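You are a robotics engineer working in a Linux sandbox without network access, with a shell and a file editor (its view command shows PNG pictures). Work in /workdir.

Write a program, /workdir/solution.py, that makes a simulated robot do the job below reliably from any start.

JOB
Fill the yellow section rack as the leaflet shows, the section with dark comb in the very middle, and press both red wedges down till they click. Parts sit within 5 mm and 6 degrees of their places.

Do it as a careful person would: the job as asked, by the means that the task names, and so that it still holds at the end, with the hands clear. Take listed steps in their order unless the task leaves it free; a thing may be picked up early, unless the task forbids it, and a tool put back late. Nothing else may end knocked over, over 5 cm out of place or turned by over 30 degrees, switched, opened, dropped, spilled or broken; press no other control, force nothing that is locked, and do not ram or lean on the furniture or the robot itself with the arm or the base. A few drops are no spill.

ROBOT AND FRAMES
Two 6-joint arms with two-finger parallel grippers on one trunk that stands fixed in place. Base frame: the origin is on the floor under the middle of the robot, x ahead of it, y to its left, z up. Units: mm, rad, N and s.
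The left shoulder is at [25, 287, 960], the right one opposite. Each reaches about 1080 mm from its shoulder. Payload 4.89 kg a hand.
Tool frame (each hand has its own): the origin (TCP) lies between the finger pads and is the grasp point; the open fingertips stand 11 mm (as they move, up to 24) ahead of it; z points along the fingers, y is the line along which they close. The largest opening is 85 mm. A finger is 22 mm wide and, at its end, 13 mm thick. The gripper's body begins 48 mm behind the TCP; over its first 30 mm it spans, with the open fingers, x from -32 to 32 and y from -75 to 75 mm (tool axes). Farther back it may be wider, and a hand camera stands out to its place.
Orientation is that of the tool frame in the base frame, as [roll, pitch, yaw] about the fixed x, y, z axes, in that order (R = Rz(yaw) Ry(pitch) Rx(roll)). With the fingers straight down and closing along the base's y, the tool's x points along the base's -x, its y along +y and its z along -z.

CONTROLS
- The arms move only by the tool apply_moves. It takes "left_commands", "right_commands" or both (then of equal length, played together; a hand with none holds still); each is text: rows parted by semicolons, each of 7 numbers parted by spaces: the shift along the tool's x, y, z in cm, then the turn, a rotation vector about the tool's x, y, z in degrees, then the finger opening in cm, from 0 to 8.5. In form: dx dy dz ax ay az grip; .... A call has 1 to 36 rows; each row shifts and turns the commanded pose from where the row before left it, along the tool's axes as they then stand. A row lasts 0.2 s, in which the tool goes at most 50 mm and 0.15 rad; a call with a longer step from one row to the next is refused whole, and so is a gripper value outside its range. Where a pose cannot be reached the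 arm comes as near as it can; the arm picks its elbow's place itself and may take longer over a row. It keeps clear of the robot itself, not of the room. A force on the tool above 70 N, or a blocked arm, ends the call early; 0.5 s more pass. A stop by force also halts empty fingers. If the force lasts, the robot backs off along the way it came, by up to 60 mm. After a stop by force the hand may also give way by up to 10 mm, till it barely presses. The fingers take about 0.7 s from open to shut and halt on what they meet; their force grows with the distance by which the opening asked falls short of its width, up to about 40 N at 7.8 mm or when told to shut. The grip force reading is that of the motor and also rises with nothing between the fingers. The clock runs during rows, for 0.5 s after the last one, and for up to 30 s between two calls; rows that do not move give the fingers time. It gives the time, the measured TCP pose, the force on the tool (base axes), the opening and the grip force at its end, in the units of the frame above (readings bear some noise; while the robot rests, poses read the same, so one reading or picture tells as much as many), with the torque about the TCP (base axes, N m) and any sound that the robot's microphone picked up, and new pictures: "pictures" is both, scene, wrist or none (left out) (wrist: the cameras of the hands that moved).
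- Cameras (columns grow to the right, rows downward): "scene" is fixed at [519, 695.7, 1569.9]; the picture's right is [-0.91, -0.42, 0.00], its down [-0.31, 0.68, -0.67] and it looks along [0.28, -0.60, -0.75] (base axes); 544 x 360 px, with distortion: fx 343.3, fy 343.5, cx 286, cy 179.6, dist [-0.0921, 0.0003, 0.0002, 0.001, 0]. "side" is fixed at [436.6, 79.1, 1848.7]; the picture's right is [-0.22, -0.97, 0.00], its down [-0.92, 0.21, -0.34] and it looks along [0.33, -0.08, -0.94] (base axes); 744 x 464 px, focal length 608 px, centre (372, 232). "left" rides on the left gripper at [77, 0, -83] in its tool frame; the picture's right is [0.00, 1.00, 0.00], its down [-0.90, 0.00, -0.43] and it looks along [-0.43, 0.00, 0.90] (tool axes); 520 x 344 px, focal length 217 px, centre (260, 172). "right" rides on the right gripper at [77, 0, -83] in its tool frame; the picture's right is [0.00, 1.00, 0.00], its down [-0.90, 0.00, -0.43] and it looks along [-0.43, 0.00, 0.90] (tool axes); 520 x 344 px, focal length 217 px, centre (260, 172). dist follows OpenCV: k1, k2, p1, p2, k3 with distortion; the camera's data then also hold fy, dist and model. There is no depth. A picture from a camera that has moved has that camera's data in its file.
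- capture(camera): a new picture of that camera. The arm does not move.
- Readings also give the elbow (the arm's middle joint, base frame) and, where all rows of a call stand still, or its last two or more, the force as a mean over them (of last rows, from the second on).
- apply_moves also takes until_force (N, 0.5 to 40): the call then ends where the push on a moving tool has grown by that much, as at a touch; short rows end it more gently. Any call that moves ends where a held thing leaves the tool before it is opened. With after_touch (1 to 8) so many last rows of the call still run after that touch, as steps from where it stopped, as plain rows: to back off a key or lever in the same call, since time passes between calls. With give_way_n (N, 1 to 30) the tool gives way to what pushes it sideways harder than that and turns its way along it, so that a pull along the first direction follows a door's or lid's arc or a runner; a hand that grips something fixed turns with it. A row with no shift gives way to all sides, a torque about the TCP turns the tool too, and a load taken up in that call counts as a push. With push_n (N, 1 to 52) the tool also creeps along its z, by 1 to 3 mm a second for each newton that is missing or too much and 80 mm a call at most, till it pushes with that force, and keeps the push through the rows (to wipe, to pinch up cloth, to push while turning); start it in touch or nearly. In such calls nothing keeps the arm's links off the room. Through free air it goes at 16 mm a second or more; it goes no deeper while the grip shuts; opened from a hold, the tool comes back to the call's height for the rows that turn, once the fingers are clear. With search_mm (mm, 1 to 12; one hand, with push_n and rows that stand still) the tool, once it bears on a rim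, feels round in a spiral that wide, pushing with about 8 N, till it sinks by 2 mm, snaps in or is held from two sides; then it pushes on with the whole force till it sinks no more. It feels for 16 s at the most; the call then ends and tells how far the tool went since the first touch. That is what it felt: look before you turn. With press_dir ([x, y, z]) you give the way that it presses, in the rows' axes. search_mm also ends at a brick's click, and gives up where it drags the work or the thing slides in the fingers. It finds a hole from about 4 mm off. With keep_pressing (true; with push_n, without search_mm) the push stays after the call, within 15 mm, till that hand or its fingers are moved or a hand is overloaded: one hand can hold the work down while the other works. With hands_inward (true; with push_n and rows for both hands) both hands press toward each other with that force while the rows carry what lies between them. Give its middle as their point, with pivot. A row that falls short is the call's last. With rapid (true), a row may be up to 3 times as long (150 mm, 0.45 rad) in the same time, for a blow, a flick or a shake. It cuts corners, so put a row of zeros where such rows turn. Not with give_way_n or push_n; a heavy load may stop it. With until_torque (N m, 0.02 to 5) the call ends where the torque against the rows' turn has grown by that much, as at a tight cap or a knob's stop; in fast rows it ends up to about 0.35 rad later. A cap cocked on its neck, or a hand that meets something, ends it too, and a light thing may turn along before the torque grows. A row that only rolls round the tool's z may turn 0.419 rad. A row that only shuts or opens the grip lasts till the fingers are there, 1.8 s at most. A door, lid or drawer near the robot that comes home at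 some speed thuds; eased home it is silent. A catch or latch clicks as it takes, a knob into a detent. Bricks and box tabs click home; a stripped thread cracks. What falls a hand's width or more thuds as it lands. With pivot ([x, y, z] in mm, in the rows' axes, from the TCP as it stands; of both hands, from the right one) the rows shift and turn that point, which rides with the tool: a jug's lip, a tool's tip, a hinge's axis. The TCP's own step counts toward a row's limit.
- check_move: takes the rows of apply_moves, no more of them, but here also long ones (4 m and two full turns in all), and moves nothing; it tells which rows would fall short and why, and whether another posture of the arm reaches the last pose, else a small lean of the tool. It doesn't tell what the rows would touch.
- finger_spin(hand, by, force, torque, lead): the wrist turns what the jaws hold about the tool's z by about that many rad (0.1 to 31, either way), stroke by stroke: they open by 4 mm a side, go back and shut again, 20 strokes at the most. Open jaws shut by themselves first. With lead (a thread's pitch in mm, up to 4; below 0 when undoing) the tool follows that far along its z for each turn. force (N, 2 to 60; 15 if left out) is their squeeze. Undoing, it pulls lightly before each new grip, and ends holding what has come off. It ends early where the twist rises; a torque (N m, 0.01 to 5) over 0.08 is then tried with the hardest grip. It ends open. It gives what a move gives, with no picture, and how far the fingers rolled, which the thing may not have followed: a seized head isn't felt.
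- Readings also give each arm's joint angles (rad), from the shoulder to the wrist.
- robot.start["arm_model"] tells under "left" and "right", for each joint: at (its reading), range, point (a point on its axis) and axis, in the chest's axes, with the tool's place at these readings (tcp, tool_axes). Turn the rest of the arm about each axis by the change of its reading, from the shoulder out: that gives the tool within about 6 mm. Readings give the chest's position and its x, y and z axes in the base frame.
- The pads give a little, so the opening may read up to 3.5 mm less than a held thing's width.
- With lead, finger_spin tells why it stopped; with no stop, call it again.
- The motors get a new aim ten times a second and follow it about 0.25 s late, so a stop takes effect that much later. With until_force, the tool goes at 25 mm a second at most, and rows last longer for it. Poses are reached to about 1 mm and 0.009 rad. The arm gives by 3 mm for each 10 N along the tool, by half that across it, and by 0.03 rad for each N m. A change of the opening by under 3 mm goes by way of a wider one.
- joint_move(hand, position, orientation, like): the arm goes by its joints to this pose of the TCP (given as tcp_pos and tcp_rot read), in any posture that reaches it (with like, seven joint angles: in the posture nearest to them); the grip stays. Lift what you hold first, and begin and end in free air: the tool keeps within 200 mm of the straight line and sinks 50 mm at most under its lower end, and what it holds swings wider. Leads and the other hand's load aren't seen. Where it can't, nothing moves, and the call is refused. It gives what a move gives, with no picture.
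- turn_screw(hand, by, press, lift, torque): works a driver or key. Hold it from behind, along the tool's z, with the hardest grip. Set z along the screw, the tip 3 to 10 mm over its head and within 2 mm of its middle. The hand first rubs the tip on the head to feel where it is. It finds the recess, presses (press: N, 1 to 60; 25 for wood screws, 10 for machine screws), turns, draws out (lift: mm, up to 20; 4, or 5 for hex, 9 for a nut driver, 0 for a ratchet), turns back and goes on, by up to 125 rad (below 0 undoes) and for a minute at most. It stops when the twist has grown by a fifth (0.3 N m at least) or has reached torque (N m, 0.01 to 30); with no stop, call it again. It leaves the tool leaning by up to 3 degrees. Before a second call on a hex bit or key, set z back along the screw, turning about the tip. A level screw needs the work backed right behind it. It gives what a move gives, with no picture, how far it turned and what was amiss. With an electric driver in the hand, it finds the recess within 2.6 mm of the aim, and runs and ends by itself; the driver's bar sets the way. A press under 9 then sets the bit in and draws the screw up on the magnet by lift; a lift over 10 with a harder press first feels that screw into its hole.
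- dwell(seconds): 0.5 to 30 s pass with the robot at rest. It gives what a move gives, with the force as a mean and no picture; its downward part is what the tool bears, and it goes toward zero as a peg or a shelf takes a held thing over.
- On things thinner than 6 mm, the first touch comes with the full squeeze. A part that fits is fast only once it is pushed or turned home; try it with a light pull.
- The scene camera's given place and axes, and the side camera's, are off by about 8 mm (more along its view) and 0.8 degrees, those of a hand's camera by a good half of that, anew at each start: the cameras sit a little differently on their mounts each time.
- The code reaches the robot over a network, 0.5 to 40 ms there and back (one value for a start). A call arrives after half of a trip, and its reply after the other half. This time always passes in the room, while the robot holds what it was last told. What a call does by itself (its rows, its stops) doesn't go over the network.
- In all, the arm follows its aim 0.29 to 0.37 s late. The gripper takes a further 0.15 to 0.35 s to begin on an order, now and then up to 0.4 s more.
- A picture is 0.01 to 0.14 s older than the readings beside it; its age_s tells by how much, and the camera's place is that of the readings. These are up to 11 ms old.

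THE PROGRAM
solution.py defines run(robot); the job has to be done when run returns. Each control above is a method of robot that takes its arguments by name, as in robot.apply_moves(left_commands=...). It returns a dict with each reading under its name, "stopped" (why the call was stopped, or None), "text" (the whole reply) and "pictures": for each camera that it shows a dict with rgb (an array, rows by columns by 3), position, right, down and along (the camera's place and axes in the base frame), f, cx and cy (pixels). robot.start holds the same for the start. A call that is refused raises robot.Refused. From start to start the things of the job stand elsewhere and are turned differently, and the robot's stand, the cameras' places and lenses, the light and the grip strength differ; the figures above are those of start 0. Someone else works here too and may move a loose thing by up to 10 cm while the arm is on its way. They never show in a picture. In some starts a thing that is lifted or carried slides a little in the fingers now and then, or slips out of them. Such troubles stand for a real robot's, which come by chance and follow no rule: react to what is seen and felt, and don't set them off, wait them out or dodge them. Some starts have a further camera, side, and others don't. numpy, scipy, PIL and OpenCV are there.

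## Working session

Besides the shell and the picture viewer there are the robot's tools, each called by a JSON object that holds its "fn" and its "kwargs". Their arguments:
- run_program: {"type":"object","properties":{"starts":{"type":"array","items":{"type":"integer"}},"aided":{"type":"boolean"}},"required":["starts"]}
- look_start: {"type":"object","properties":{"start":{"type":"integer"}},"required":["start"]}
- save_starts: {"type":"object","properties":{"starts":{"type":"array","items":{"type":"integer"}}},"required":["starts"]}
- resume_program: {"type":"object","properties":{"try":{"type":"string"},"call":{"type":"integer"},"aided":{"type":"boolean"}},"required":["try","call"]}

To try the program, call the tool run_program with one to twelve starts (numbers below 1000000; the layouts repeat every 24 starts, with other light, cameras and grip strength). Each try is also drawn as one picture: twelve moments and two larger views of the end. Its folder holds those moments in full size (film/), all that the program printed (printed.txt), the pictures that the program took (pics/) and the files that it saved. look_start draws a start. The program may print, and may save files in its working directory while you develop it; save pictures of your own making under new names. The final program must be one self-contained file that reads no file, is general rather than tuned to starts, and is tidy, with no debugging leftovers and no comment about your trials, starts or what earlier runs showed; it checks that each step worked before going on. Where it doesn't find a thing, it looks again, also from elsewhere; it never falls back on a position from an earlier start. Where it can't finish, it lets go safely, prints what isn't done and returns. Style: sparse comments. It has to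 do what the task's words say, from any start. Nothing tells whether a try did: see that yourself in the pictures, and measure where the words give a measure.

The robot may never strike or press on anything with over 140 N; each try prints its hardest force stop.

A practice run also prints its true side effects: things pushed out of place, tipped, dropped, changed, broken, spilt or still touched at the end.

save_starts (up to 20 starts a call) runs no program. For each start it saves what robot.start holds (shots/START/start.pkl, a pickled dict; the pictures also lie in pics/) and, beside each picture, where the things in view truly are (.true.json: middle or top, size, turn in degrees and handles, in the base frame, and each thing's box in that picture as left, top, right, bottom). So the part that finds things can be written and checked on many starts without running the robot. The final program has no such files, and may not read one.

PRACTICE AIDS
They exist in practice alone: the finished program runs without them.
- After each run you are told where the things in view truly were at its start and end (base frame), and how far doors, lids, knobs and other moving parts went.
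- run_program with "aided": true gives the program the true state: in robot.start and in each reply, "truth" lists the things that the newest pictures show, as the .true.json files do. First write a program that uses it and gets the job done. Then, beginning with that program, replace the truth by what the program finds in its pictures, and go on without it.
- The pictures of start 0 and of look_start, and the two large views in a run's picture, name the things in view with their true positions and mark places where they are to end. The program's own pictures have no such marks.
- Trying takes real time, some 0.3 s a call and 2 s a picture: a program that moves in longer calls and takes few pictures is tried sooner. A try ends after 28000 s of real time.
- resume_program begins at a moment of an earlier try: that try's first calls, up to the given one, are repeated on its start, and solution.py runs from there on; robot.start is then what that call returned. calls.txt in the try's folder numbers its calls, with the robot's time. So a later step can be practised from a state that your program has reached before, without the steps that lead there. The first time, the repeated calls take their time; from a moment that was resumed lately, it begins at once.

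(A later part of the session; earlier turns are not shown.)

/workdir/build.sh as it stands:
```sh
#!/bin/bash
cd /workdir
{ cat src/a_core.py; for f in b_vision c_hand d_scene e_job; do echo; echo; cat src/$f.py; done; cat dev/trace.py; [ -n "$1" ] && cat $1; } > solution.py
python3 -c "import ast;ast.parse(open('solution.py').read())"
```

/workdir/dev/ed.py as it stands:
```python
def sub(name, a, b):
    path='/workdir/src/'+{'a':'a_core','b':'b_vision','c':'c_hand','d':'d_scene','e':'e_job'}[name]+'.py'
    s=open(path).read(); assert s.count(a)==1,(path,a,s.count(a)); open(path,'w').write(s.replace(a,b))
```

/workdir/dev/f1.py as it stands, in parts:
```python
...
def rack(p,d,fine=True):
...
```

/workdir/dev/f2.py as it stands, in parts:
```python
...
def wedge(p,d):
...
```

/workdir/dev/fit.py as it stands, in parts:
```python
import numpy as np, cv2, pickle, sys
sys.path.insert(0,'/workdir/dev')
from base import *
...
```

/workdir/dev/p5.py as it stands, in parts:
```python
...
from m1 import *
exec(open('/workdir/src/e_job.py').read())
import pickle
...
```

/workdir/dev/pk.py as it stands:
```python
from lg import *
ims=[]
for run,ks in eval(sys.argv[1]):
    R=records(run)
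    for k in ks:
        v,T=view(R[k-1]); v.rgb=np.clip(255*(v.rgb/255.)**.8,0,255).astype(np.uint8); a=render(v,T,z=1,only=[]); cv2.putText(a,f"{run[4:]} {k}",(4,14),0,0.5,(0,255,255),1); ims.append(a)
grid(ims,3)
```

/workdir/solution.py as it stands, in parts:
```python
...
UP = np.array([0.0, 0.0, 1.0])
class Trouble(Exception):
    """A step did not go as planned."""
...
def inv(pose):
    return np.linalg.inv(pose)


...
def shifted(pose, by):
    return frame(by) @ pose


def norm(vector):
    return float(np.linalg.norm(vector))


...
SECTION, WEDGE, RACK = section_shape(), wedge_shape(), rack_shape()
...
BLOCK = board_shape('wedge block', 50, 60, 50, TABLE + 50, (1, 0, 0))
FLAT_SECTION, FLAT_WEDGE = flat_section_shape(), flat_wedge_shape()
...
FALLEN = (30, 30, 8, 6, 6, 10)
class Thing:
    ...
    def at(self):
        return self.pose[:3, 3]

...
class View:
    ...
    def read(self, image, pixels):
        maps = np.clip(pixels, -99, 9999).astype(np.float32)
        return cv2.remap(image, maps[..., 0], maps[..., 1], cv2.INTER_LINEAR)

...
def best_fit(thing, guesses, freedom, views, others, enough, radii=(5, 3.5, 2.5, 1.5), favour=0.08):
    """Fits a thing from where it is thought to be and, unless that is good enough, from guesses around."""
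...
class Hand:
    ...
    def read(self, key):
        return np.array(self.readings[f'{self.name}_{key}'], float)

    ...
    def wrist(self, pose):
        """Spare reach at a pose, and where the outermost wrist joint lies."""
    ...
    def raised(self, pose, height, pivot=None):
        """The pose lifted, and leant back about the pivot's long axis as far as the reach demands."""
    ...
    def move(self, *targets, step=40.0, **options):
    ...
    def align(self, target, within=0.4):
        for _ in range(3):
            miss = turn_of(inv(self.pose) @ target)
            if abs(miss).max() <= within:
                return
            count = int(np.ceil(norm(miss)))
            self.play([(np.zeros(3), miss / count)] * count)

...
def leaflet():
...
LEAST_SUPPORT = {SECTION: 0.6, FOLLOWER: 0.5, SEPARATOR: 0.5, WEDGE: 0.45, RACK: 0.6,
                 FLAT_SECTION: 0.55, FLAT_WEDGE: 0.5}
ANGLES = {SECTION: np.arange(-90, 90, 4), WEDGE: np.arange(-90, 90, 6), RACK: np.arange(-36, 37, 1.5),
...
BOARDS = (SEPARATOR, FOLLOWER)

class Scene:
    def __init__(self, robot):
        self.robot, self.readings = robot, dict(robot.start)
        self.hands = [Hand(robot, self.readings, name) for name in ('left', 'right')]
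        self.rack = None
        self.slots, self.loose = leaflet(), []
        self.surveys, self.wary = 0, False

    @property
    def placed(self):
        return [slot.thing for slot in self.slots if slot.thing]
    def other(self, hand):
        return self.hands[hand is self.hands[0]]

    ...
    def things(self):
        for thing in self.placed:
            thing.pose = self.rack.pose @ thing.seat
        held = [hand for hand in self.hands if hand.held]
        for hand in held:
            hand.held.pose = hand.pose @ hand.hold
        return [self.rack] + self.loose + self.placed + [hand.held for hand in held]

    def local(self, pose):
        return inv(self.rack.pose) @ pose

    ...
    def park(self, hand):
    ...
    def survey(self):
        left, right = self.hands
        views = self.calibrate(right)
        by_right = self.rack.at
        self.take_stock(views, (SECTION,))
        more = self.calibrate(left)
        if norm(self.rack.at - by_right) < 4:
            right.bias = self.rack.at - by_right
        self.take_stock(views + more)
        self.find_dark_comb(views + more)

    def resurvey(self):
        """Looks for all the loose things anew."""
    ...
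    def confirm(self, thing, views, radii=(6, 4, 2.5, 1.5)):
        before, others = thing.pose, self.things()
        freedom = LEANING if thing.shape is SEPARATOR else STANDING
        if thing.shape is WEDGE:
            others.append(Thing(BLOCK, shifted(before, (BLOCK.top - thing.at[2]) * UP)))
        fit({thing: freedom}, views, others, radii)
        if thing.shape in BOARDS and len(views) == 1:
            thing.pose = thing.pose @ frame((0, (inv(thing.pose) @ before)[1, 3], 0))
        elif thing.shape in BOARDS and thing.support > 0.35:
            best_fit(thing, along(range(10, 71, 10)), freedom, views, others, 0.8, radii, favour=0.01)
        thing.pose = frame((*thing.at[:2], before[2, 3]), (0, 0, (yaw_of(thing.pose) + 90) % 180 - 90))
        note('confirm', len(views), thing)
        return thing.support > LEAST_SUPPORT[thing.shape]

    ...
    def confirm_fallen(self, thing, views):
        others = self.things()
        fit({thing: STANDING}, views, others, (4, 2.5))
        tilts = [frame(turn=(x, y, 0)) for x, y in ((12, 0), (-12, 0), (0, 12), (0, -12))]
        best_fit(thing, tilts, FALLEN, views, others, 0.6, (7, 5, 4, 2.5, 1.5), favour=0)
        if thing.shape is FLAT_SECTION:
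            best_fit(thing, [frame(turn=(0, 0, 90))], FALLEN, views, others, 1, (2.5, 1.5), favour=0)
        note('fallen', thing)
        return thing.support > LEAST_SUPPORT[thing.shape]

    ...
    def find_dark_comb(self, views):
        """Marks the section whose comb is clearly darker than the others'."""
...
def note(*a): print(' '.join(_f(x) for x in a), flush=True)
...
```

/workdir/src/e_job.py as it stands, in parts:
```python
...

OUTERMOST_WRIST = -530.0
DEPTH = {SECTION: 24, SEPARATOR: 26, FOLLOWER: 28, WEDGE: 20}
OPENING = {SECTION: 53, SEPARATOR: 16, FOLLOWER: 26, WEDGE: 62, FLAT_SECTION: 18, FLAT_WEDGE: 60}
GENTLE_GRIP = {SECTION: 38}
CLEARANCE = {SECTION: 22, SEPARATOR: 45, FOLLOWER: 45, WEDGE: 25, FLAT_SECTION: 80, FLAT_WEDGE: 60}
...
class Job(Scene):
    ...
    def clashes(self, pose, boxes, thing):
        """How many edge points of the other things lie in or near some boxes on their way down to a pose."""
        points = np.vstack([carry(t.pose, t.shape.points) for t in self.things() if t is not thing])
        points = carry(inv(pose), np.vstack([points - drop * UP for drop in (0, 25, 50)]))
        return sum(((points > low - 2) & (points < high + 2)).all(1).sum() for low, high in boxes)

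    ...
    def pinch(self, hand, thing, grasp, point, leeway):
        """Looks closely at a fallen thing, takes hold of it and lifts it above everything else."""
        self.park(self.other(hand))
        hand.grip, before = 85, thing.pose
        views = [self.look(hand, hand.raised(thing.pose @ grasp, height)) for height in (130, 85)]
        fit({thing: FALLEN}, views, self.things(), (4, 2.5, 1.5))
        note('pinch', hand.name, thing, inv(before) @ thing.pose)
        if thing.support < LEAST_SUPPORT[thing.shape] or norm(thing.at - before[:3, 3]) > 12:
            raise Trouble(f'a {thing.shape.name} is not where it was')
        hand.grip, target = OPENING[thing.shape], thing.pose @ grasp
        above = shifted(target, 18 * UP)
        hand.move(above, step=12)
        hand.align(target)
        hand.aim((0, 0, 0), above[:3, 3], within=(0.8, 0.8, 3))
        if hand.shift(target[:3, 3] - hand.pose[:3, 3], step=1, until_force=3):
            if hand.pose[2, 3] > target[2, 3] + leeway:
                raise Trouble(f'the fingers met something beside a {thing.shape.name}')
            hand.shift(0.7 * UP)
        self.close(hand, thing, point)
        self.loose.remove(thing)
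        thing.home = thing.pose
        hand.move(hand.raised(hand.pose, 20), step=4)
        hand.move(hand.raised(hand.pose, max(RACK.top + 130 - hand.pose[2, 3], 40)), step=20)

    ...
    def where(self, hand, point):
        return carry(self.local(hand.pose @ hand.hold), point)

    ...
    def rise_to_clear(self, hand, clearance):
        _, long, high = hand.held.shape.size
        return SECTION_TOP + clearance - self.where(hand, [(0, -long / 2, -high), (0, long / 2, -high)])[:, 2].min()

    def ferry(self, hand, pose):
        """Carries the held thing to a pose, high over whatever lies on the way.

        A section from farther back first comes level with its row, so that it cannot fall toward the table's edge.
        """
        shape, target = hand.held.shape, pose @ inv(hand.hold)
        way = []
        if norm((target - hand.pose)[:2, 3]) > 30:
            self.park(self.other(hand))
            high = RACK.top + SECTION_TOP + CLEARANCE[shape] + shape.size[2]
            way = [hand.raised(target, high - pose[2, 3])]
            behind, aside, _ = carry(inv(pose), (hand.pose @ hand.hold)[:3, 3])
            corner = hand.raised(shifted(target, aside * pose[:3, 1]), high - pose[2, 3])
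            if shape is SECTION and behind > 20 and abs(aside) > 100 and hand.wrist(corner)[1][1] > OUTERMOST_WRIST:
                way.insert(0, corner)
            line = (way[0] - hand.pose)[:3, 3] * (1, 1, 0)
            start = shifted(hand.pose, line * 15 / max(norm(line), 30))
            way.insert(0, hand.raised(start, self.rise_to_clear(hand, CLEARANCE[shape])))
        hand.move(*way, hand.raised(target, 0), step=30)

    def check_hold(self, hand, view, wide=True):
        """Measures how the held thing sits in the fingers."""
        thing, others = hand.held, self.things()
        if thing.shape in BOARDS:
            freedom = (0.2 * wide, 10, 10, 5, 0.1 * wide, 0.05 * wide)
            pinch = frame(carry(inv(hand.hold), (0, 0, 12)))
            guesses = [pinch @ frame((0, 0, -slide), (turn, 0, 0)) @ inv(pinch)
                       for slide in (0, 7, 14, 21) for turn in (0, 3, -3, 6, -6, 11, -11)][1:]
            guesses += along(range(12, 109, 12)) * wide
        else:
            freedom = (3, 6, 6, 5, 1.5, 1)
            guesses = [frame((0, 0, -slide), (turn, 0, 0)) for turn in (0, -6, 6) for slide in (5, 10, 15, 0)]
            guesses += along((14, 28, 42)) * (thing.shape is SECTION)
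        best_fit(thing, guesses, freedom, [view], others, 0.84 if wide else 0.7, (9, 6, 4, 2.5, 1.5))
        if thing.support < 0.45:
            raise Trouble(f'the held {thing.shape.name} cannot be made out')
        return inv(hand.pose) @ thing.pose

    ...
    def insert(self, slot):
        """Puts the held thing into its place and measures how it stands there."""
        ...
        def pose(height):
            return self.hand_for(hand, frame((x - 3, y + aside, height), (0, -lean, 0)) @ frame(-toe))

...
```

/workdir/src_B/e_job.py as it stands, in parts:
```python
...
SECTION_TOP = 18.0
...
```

```bash
cd /workdir; sed -n '130,262p;385,432p' runs/026_start8/printed.txt | grep -v -E "^(fallen|  fits|confirm [0-9]+ <(section|sep|foll|wedge))|picture" | cut -c1-150 | sed -E 's/ M=\[[^]]*\]//; s/ g=[0-9.]+//'
```

```text
   [80 r t=170.6 n=7  p=[676.6, -272.6, 976.4] r=[-0.07, -0.08, 95.89] F=[0.3, -0.4, -0.3] w=42.4  ]
UP forced drop section 5 10
   [81 r t=173.6 n=11  p=[791.2, -85.5, 975.8] r=[-0.07, 0.21, 92.91] F=[0.5, -0.4, 0.5] w=50.3  ]
   [82 r t=175.7 n=5  p=[791.1, -85.5, 975.8] r=[-0.07, 0.21, 92.91] F=[-0.3, -0.2, 0.1] w=38.5  ]
TROUBLE the section left the fingers
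   [83 r t=177.0 n=3  p=[791.1, -85.5, 975.8] r=[-0.07, 0.21, 92.91] F=[-0.6, -0.3, -0.6] w=38.5  ]
   [84 l t=178.2 n=2  p=[558.1, 377.8, 1051.3] r=[0.21, 0.0, 0.09] F=[0.0, 0.0, -0.2] w=46.4  ]
   [85 r t=179.3 n=2  p=[791.1, -85.5, 975.8] r=[-0.07, 0.21, 92.91] F=[-0.5, -0.1, -0.3] w=38.5  ]
   [86 r t=183.5 n=17  p=[558.4, -380.7, 1049.4] r=[0.32, -0.23, 0.09] F=[0.1, -0.2, -0.5] w=38.5  ]
   [87 l t=186.2 n=10  p=[718.1, 111.1, 1057.3] r=[-0.31, 7.79, 3.19] F=[0.0, 0.0, -0.5] w=85.0  ]
   [89 l t=188.7 n=7  p=[728.3, -71.2, 1059.8] r=[-0.2, 4.29, 2.79] F=[0.2, 0.5, 0.0] w=85.0  ]
candidates section [0.55, 0.49]
   [91 l t=192.3 n=11  p=[593.4, 167.7, 996.5] r=[-6.73, -44.75, -16.03] F=[-0.4, 0.9, -0.5] w=85.0  ]
   [93 l t=195.3 n=11  p=[743.5, 88.5, 943.5] r=[-0.09, 7.79, 2.72] F=[-0.5, 0.7, 0.0] w=85.0  ]
   [95 l t=197.4 n=6  p=[749.3, -49.7, 944.3] r=[-0.43, 7.96, 3.19] F=[1.1, 1.9, 2.8] w=85.9  ]
confirm 3 <rack [722.2, 18.9, 838.0][0.0, 0.0, 2.98] sup=0.81/1203>
seated section 0.74 470 [65.0, 109.0, 19.3][-1.26, -0.09, -0.93]
seated section 0.65 378 [65.7, 1.2, 17.7][-0.35, -1.52, -0.62]
UNSEEN section 0.29 422 [65.2, -108.6, 18.0][0.0, 0.0, 0.0]
   [97 l t=207.6 n=11  p=[690.5, 279.6, 1038.2] r=[0.32, 0.11, 0.03] F=[-0.6, -0.2, 0.4] w=85.1  ]
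   [99 l t=211.4 n=15  p=[790.6, 350.6, 991.3] r=[-7.94, 8.08, 89.72] F=[0.0, 0.6, -0.8] w=85.1  ]
   [101 l t=217.9 n=28  p=[722.9, 38.6, 940.2] r=[8.27, 7.75, -89.87] F=[0.7, 0.5, -0.2] w=85.1  ]
   [103 l t=219.9 n=6  p=[859.2, 100.5, 948.3] r=[-0.25, 0.07, -89.99] F=[-0.3, -0.1, -0.3] w=85.1  ]
   [105 l t=222.2 n=7  p=[790.3, 248.1, 1000.4] r=[7.63, 7.94, -89.84] F=[-0.3, -0.5, 0.5] w=85.1  ]
   [107 l t=226.1 n=15  p=[560.0, 379.6, 1048.1] r=[0.32, -0.29, 0.21] F=[0.5, -0.1, -0.4] w=85.1  ]
   [108 r t=228.2 n=7  p=[690.9, -280.2, 1038.2] r=[-0.32, 0.23, -0.03] F=[-0.2, -0.9, -0.3] w=85.2  ]
   [110 r t=232.1 n=15  p=[789.9, -350.5, 990.0] r=[7.84, 7.72, -89.64] F=[-0.9, 0.9, 0.1] w=85.2  ]
   [112 r t=238.5 n=28  p=[722.8, -0.6, 941.0] r=[-7.51, 7.69, 89.46] F=[0.8, 0.8, 0.4] w=85.2  ]
   [114 r t=240.8 n=7  p=[863.5, -100.2, 949.4] r=[-0.24, 0.39, 90.22] F=[-0.8, -0.2, -0.5] w=85.2  ]
   [116 r t=243.0 n=7  p=[785.2, -249.2, 1002.5] r=[-7.76, 7.45, 89.71] F=[-0.8, 0.1, -0.5] w=85.2  ]
confirm 5 <rack [722.1, 18.7, 838.0][0.0, 0.0, 2.9] sup=0.86/910>
candidates section [0.97, 0.97, 0.96, 0.96, 0.96, 0.95, 0.68, 0.58, 0.57, 0.54, 0.54, 0.52, 0.51, 0.47]
candidates wedge [0.94, 0.93, 0.72, 0.68, 0.68, 0.66, 0.66]
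shades [47.1 45.6 57.9 53.9 21.  64.7]
   [118 r t=276.8 n=15  p=[562.5, -380.5, 1049.6] r=[-0.09, 0.11, -0.09] F=[-0.4, -0.2, -0.9] w=85.2  ]
   [119 l t=278.6 n=5  p=[658.8, 340.1, 1043.2] r=[-0.32, 0.11, 0.21] F=[-0.2, 0.0, -0.3] w=85.1  ]
   [121 l t=282.4 n=15  p=[730.6, 380.1, 987.8] r=[-7.88, 7.77, 89.58] F=[-0.1, -0.2, 0.3] w=85.1  ]
   [123 l t=288.9 n=28  p=[662.2, 69.1, 940.1] r=[7.74, 7.84, -90.02] F=[-0.2, -0.1, 0.3] w=85.1  ]
   [125 l t=290.9 n=6  p=[801.0, 129.5, 949.9] r=[-0.07, 0.07, -89.87] F=[-0.1, 0.2, 0.2] w=85.1  ]
   [127 l t=293.1 n=7  p=[729.3, 280.3, 1000.7] r=[7.94, 7.9, -89.74] F=[0.3, -0.3, 0.3] w=85.1  ]
   [129 l t=297.0 n=15  p=[559.3, 380.0, 1049.9] r=[-0.32, -0.23, 0.21] F=[-0.4, -0.9, -0.4] w=85.1  ]
   [130 r t=298.7 n=5  p=[661.6, -341.0, 1039.8] r=[-0.09, 0.11, 0.03] F=[-0.1, -0.5, 0.1] w=85.2  ]
   [132 r t=302.6 n=15  p=[727.7, -379.5, 990.1] r=[8.28, 7.93, -89.97] F=[0.3, -0.5, 0.4] w=85.2  ]
   [134 r t=309.2 n=28  p=[660.4, -29.7, 941.2] r=[-8.11, 7.74, 90.15] F=[-3.3, -0.4, 3.1] w=85.2  ]
   [136 r t=311.5 n=7  p=[800.6, -132.1, 946.8] r=[0.21, 0.39, 89.87] F=[0.0, -1.0, -0.6] w=85.2  ]
   [138 r t=313.8 n=7  p=[727.7, -280.8, 999.5] r=[-7.89, 7.94, 89.68] F=[0.0, 0.0, -0.3] w=85.2  ]
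confirm 5 <rack [721.8, 18.7, 838.0][0.0, 0.0, 3.04] sup=0.24/1018>
candidates rack [0.23, 0.21, 0.18, 0.13, 0.13]
   [140 r t=319.6 n=15  p=[561.0, -377.9, 1049.5] r=[0.03, -0.29, -0.09] F=[0.3, 0.4, -0.1] w=85.2  ]
   [141 l t=322.4 n=10  p=[681.7, 126.8, 1029.1] r=[0.09, 0.11, 0.09] F=[0.8, 0.4, 0.7] w=85.1  ]
confirm 1 <rack [722.5, 18.4, 838.0][0.0, 0.0, 4.79] sup=0.14/435>
candidates rack [0.59, 0.36, 0.29, 0.28, 0.26]
pinch left <fallen section [871.2, 115.3, 823.8][8.23, -4.98, -76.14] sup=0.42/186> [-1.2, 2.0, -3.5][0.24, 0.09, 0.05]
TROUBLE a fallen section is not where it was
   [183 l t=457.4 n=2  p=[880.8, 62.8, 929.7] r=[2.14, -8.42, 13.79] F=[-1.3, 1.1, -0.4] w=85.2  ]
   [184 r t=458.5 n=2  p=[563.7, -381.2, 1050.4] r=[-0.21, -0.0, 0.26] F=[0.3, -0.8, -1.0] w=85.2  ]
   [185 l t=461.3 n=10  p=[619.7, 151.6, 999.2] r=[-2.9, -44.92, -7.17] F=[-0.4, -0.2, 0.3] w=85.2  ]
   [187 l t=464.3 n=11  p=[775.2, 99.4, 943.5] r=[-0.79, 8.0, 12.55] F=[0.4, -0.2, 0.1] w=85.2  ]
   [189 l t=466.4 n=6  p=[808.6, -36.8, 947.0] r=[-1.66, 3.23, 12.56] F=[-0.1, 1.7, 2.5] w=85.7  ]
confirm 3 <rack [768.2, 26.6, 838.0][0.0, 0.0, 12.6] sup=0.78/1192>
UNSEEN section 0.62 472 [65.0, 109.0, 19.3][-1.26, -0.09, -0.93]
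UNSEEN section 0.59 421 [65.7, 1.2, 17.7][-0.35, -1.52, -0.62]
   [191 l t=474.4 n=11  p=[690.3, 279.1, 1037.7] r=[0.03, 0.11, -0.03] F=[-0.4, 0.1, 0.4] w=85.0  ]
   [193 l t=478.3 n=15  p=[789.9, 351.8, 988.5] r=[-7.53, 7.85, 89.73] F=[0.6, -0.1, -0.2] w=85.0  ]
   [195 l t=484.7 n=28  p=[767.3, 45.2, 941.4] r=[7.98, 7.4, -89.72] F=[0.6, -0.1, -0.6] w=85.0  ]
   [197 l t=486.6 n=5  p=[860.9, 102.3, 949.5] r=[-0.25, 0.25, -89.99] F=[-0.1, -0.3, -0.4] w=85.0  ]
   [199 l t=488.8 n=7  p=[791.3, 246.5, 999.2] r=[7.95, 7.89, -89.85] F=[0.4, 0.2, -0.2] w=85.0  ]
   [201 l t=492.7 n=15  p=[557.7, 382.2, 1049.4] r=[-0.03, -0.11, -0.09] F=[0.1, 0.4, -0.8] w=85.0  ]
   [202 r t=494.8 n=7  p=[686.7, -281.4, 1039.6] r=[0.21, -0.11, -0.21] F=[0.4, 0.5, -0.3] w=85.2  ]
   [204 r t=498.7 n=15  p=[789.7, -347.7, 989.1] r=[7.69, 7.87, -89.45] F=[0.3, 0.4, -0.2] w=85.2  ]
   [206 r t=505.1 n=28  p=[772.2, 5.6, 948.1] r=[-8.74, 7.08, 89.15] F=[-0.4, -7.5, 11.3] w=85.2  ]
   [207 r t=506.3 n=2  p=[767.8, 6.6, 944.7] r=[-8.29, 7.09, 89.64] F=[-2.7, -7.0, 19.7] w=84.1  ]
   [209 r t=508.3 n=6  p=[859.2, -98.1, 937.1] r=[1.41, 1.88, 90.6] F=[-0.4, -0.7, 0.0] w=85.0  ]
   [210 r t=509.5 n=2  p=[859.7, -101.1, 949.5] r=[0.15, -0.48, 89.76] F=[0.7, 0.2, -0.5] w=85.0  ]
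   [212 r t=511.7 n=7  p=[788.3, -248.6, 1000.2] r=[-7.84, 8.0, 89.61] F=[-0.1, 0.5, 0.0] w=85.0  ]
confirm 5 <rack [768.1, 26.8, 838.0][0.0, 0.0, 12.49] sup=0.22/913>
candidates rack [0.29, 0.23, 0.18, 0.17, 0.14]
   [214 r t=517.7 n=15  p=[564.0, -379.3, 1049.0] r=[-0.09, -0.11, 0.21] F=[0.1, 0.5, -0.9] w=85.0  ]
   [215 l t=520.4 n=10  p=[727.7, 136.2, 1028.9] r=[-0.03, -0.11, -0.09] F=[0.4, 0.1, -0.1] w=85.0  ]
confirm 1 <rack [766.2, 27.8, 838.0][0.0, 0.0, 13.69] sup=0.09/444>
candidates rack [0.66, 0.29, 0.28, 0.26, 0.26]
confirm 1 <rack [766.9, 124.6, 838.0][0.0, 0.0, 13.21] sup=0.88/436>
```

View /workdir/runs/026_start8/film.png

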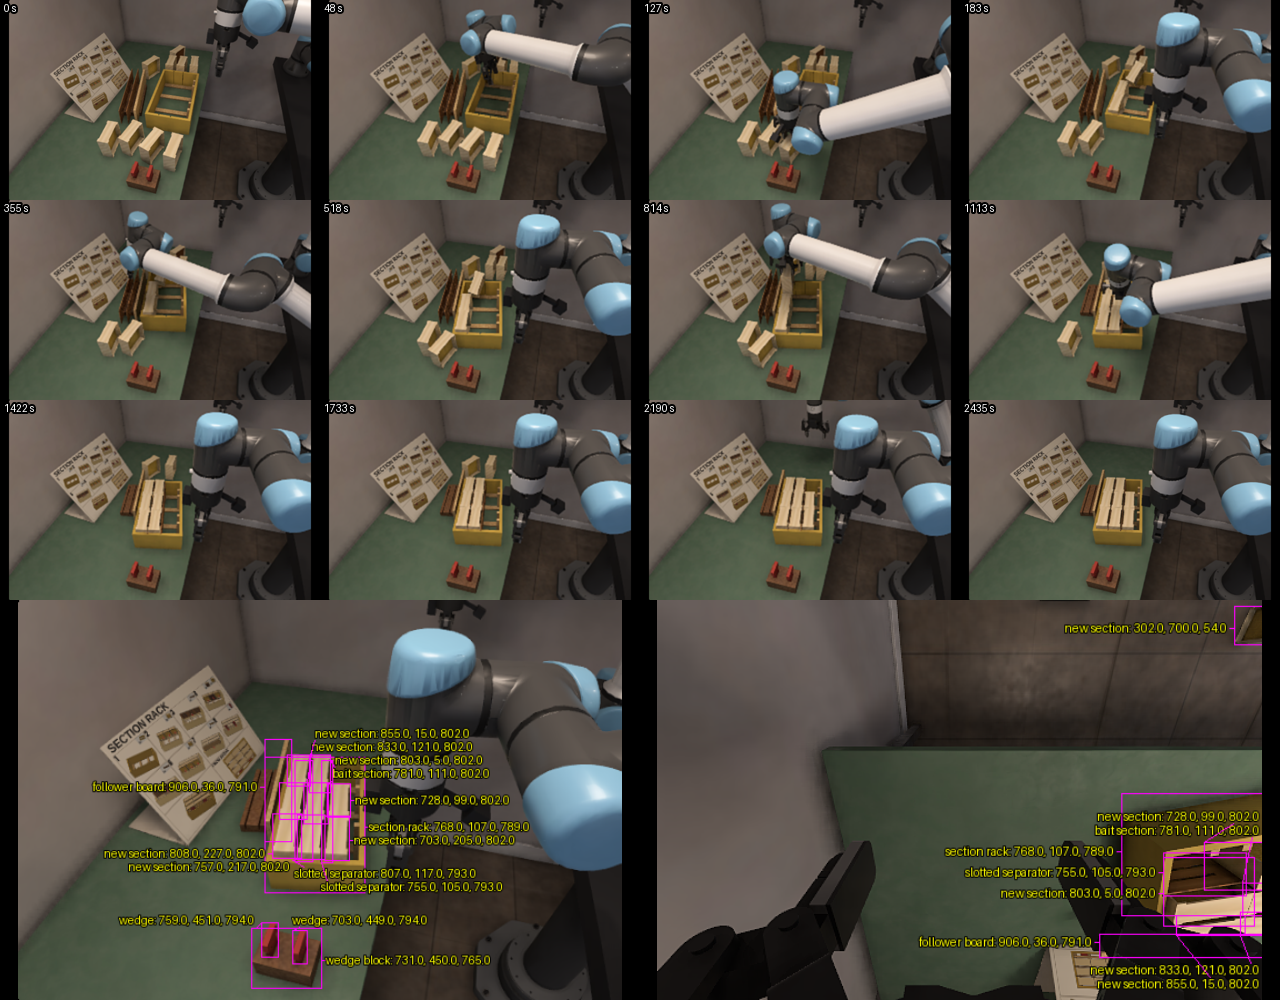

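```bash
cd /workdir; sed -n 70,92p runs/026_start13/printed.txt | grep picture; cd dev; python3 pk.py "[('026_start13',[16,18,19])]"
```

```text
   [46 picture 16 left]
   [48 picture 17 left]
   [50 picture 18 left]
   [52 picture 19 left]
   [54 picture 20 left]
```

View /workdir/v/a.png

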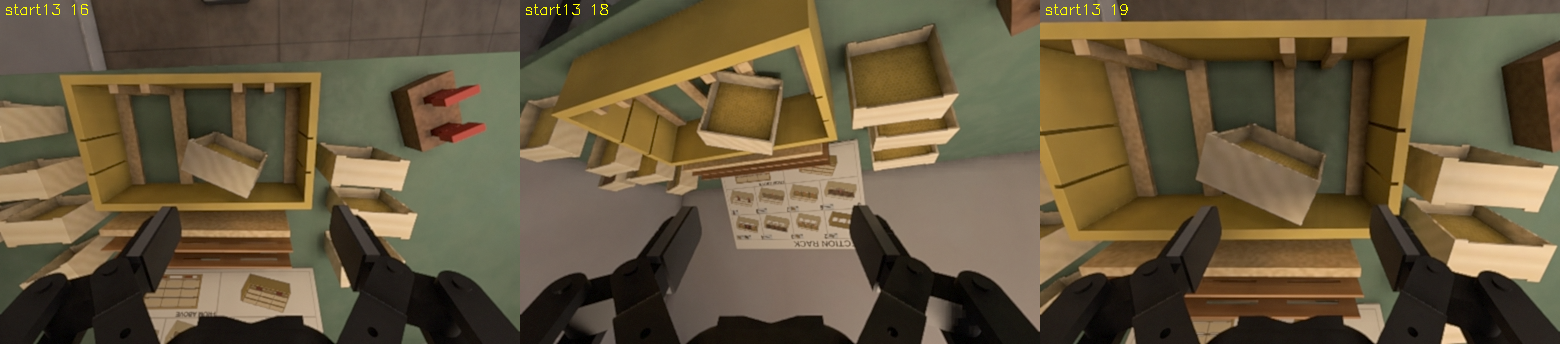

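```bash
cd /workdir; cat > /tmp/e2.py <<'EOF'
import sys; sys.path.insert(0,'/workdir/dev')
from ed import sub
sub('d',"FLAT_SECTION: 0.55, FLAT_WEDGE: 0.5}","FLAT_SECTION: 0.79, FLAT_WEDGE: 0.75}")
sub('d',"""        best_fit(thing, tilts, FALLEN, views, others, 0.6, (7, 5, 4, 2.5, 1.5), favour=0)""","""        best_fit(thing, tilts, FALLEN, views, others, 0.8, (7, 5, 4, 2.5, 1.5), favour=0)""")
sub('d',"""        note('fallen', thing)
        return thing.support > LEAST_SUPPORT[thing.shape]""","""        note('fallen', thing)
        return thing.support > LEAST_SUPPORT[thing.shape] and thing.seen > 200""")
sub('d',"""        self.slots, self.loose = leaflet(), []
""","""        self.slots, self.loose, self.blocks = leaflet(), [], []
""")
sub('d',"""        self.find_dark_comb(views + more)
""","""        self.find_dark_comb(views + more)
        self.blocks = [block_under(t) for t in self.loose if t.shape is WEDGE]
""")
sub('d',"""            others.append(Thing(BLOCK, shifted(before, (BLOCK.top - thing.at[2]) * UP)))""","""            others.append(block_under(thing))""")
sub('d',"""

class Scene:""","""

def block_under(wedge):
    return Thing(BLOCK, shifted(wedge.pose, (BLOCK.top - wedge.at[2]) * UP))


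class Scene:""")
sub('e',"for t in self.things() if t is not thing])","for t in self.things() + self.blocks if t is not thing])")
sub('e',"for height in (130, 85)]","for height in (150, 110)]")
sub('e',"""        above = shifted(target, 18 * UP)
        hand.move(above, step=12)
        hand.align(target)
""","""        above = shifted(target, 18 * UP)
        if hand.move(above, step=4, until_force=4):
            raise Trouble(f'the hand met something over a {thing.shape.name}')
        hand.align(target)
""")
s=open('/workdir/src/e_job.py').read()
a=s.index("    def ferry("); b=s.index("    def check_hold(")
sub('e',s[a:b],'''    def ferry(self, hand, pose):
        """Carries the held thing to a pose, high over whatever lies on the way."""
        shape, target = hand.held.shape, pose @ inv(hand.hold)
        way = []
        if norm((target - hand.pose)[:2, 3]) > 30:
            self.park(self.other(hand))
            rise = RACK.top + SECTION_TOP + CLEARANCE[shape] + shape.size[2] - pose[2, 3]
            way = [hand.raised(shifted(target, by), rise) for by in self.lane(hand, pose)]
            way = [p for p in way if hand.wrist(p)[1][1] > OUTERMOST_WRIST] + [hand.raised(target, rise)]
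            line = (way[0] - hand.pose)[:3, 3] * (1, 1, 0)
            start = shifted(hand.pose, line * 15 / max(norm(line), 30))
            way.insert(0, hand.raised(start, self.rise_to_clear(hand, CLEARANCE[shape])))
        hand.move(*way, hand.raised(target, 0), step=30)

    def lane(self, hand, pose):
        """Corners, relative to a pose, of a way that runs along the rack and well back from the table's edge."""
        (x, y, _), (goal_x, goal_y, _) = self.where(hand, (0, 0, 0)), self.local(pose)[:3, 3]
        if hand.held.shape in BOARDS or abs(y - goal_y) < 100:
            return []
        back = max(LANE - goal_x, 0)
        corners = [(back, y - goal_y, 0)] * bool(x > goal_x + back + 20) + [(back, 0, 0)] * bool(back > 20)
        return [self.rack.pose[:3, :3] @ corner for corner in corners]

''')
sub('e',"OUTERMOST_WRIST = -530.0\n","OUTERMOST_WRIST = -530.0\nLANE = 20.0\n")
EOF
python3 /tmp/e2.py; ./build.sh; grep -n "def where" -A3 src/e_job.py; grep -c "UP forced" solution.py
```

```text
253:    def where(self, hand, point):
254-        return carry(self.local(hand.pose @ hand.hold), point)
255-
256-    def sink(self, hand, point, height, step, force):
0
```

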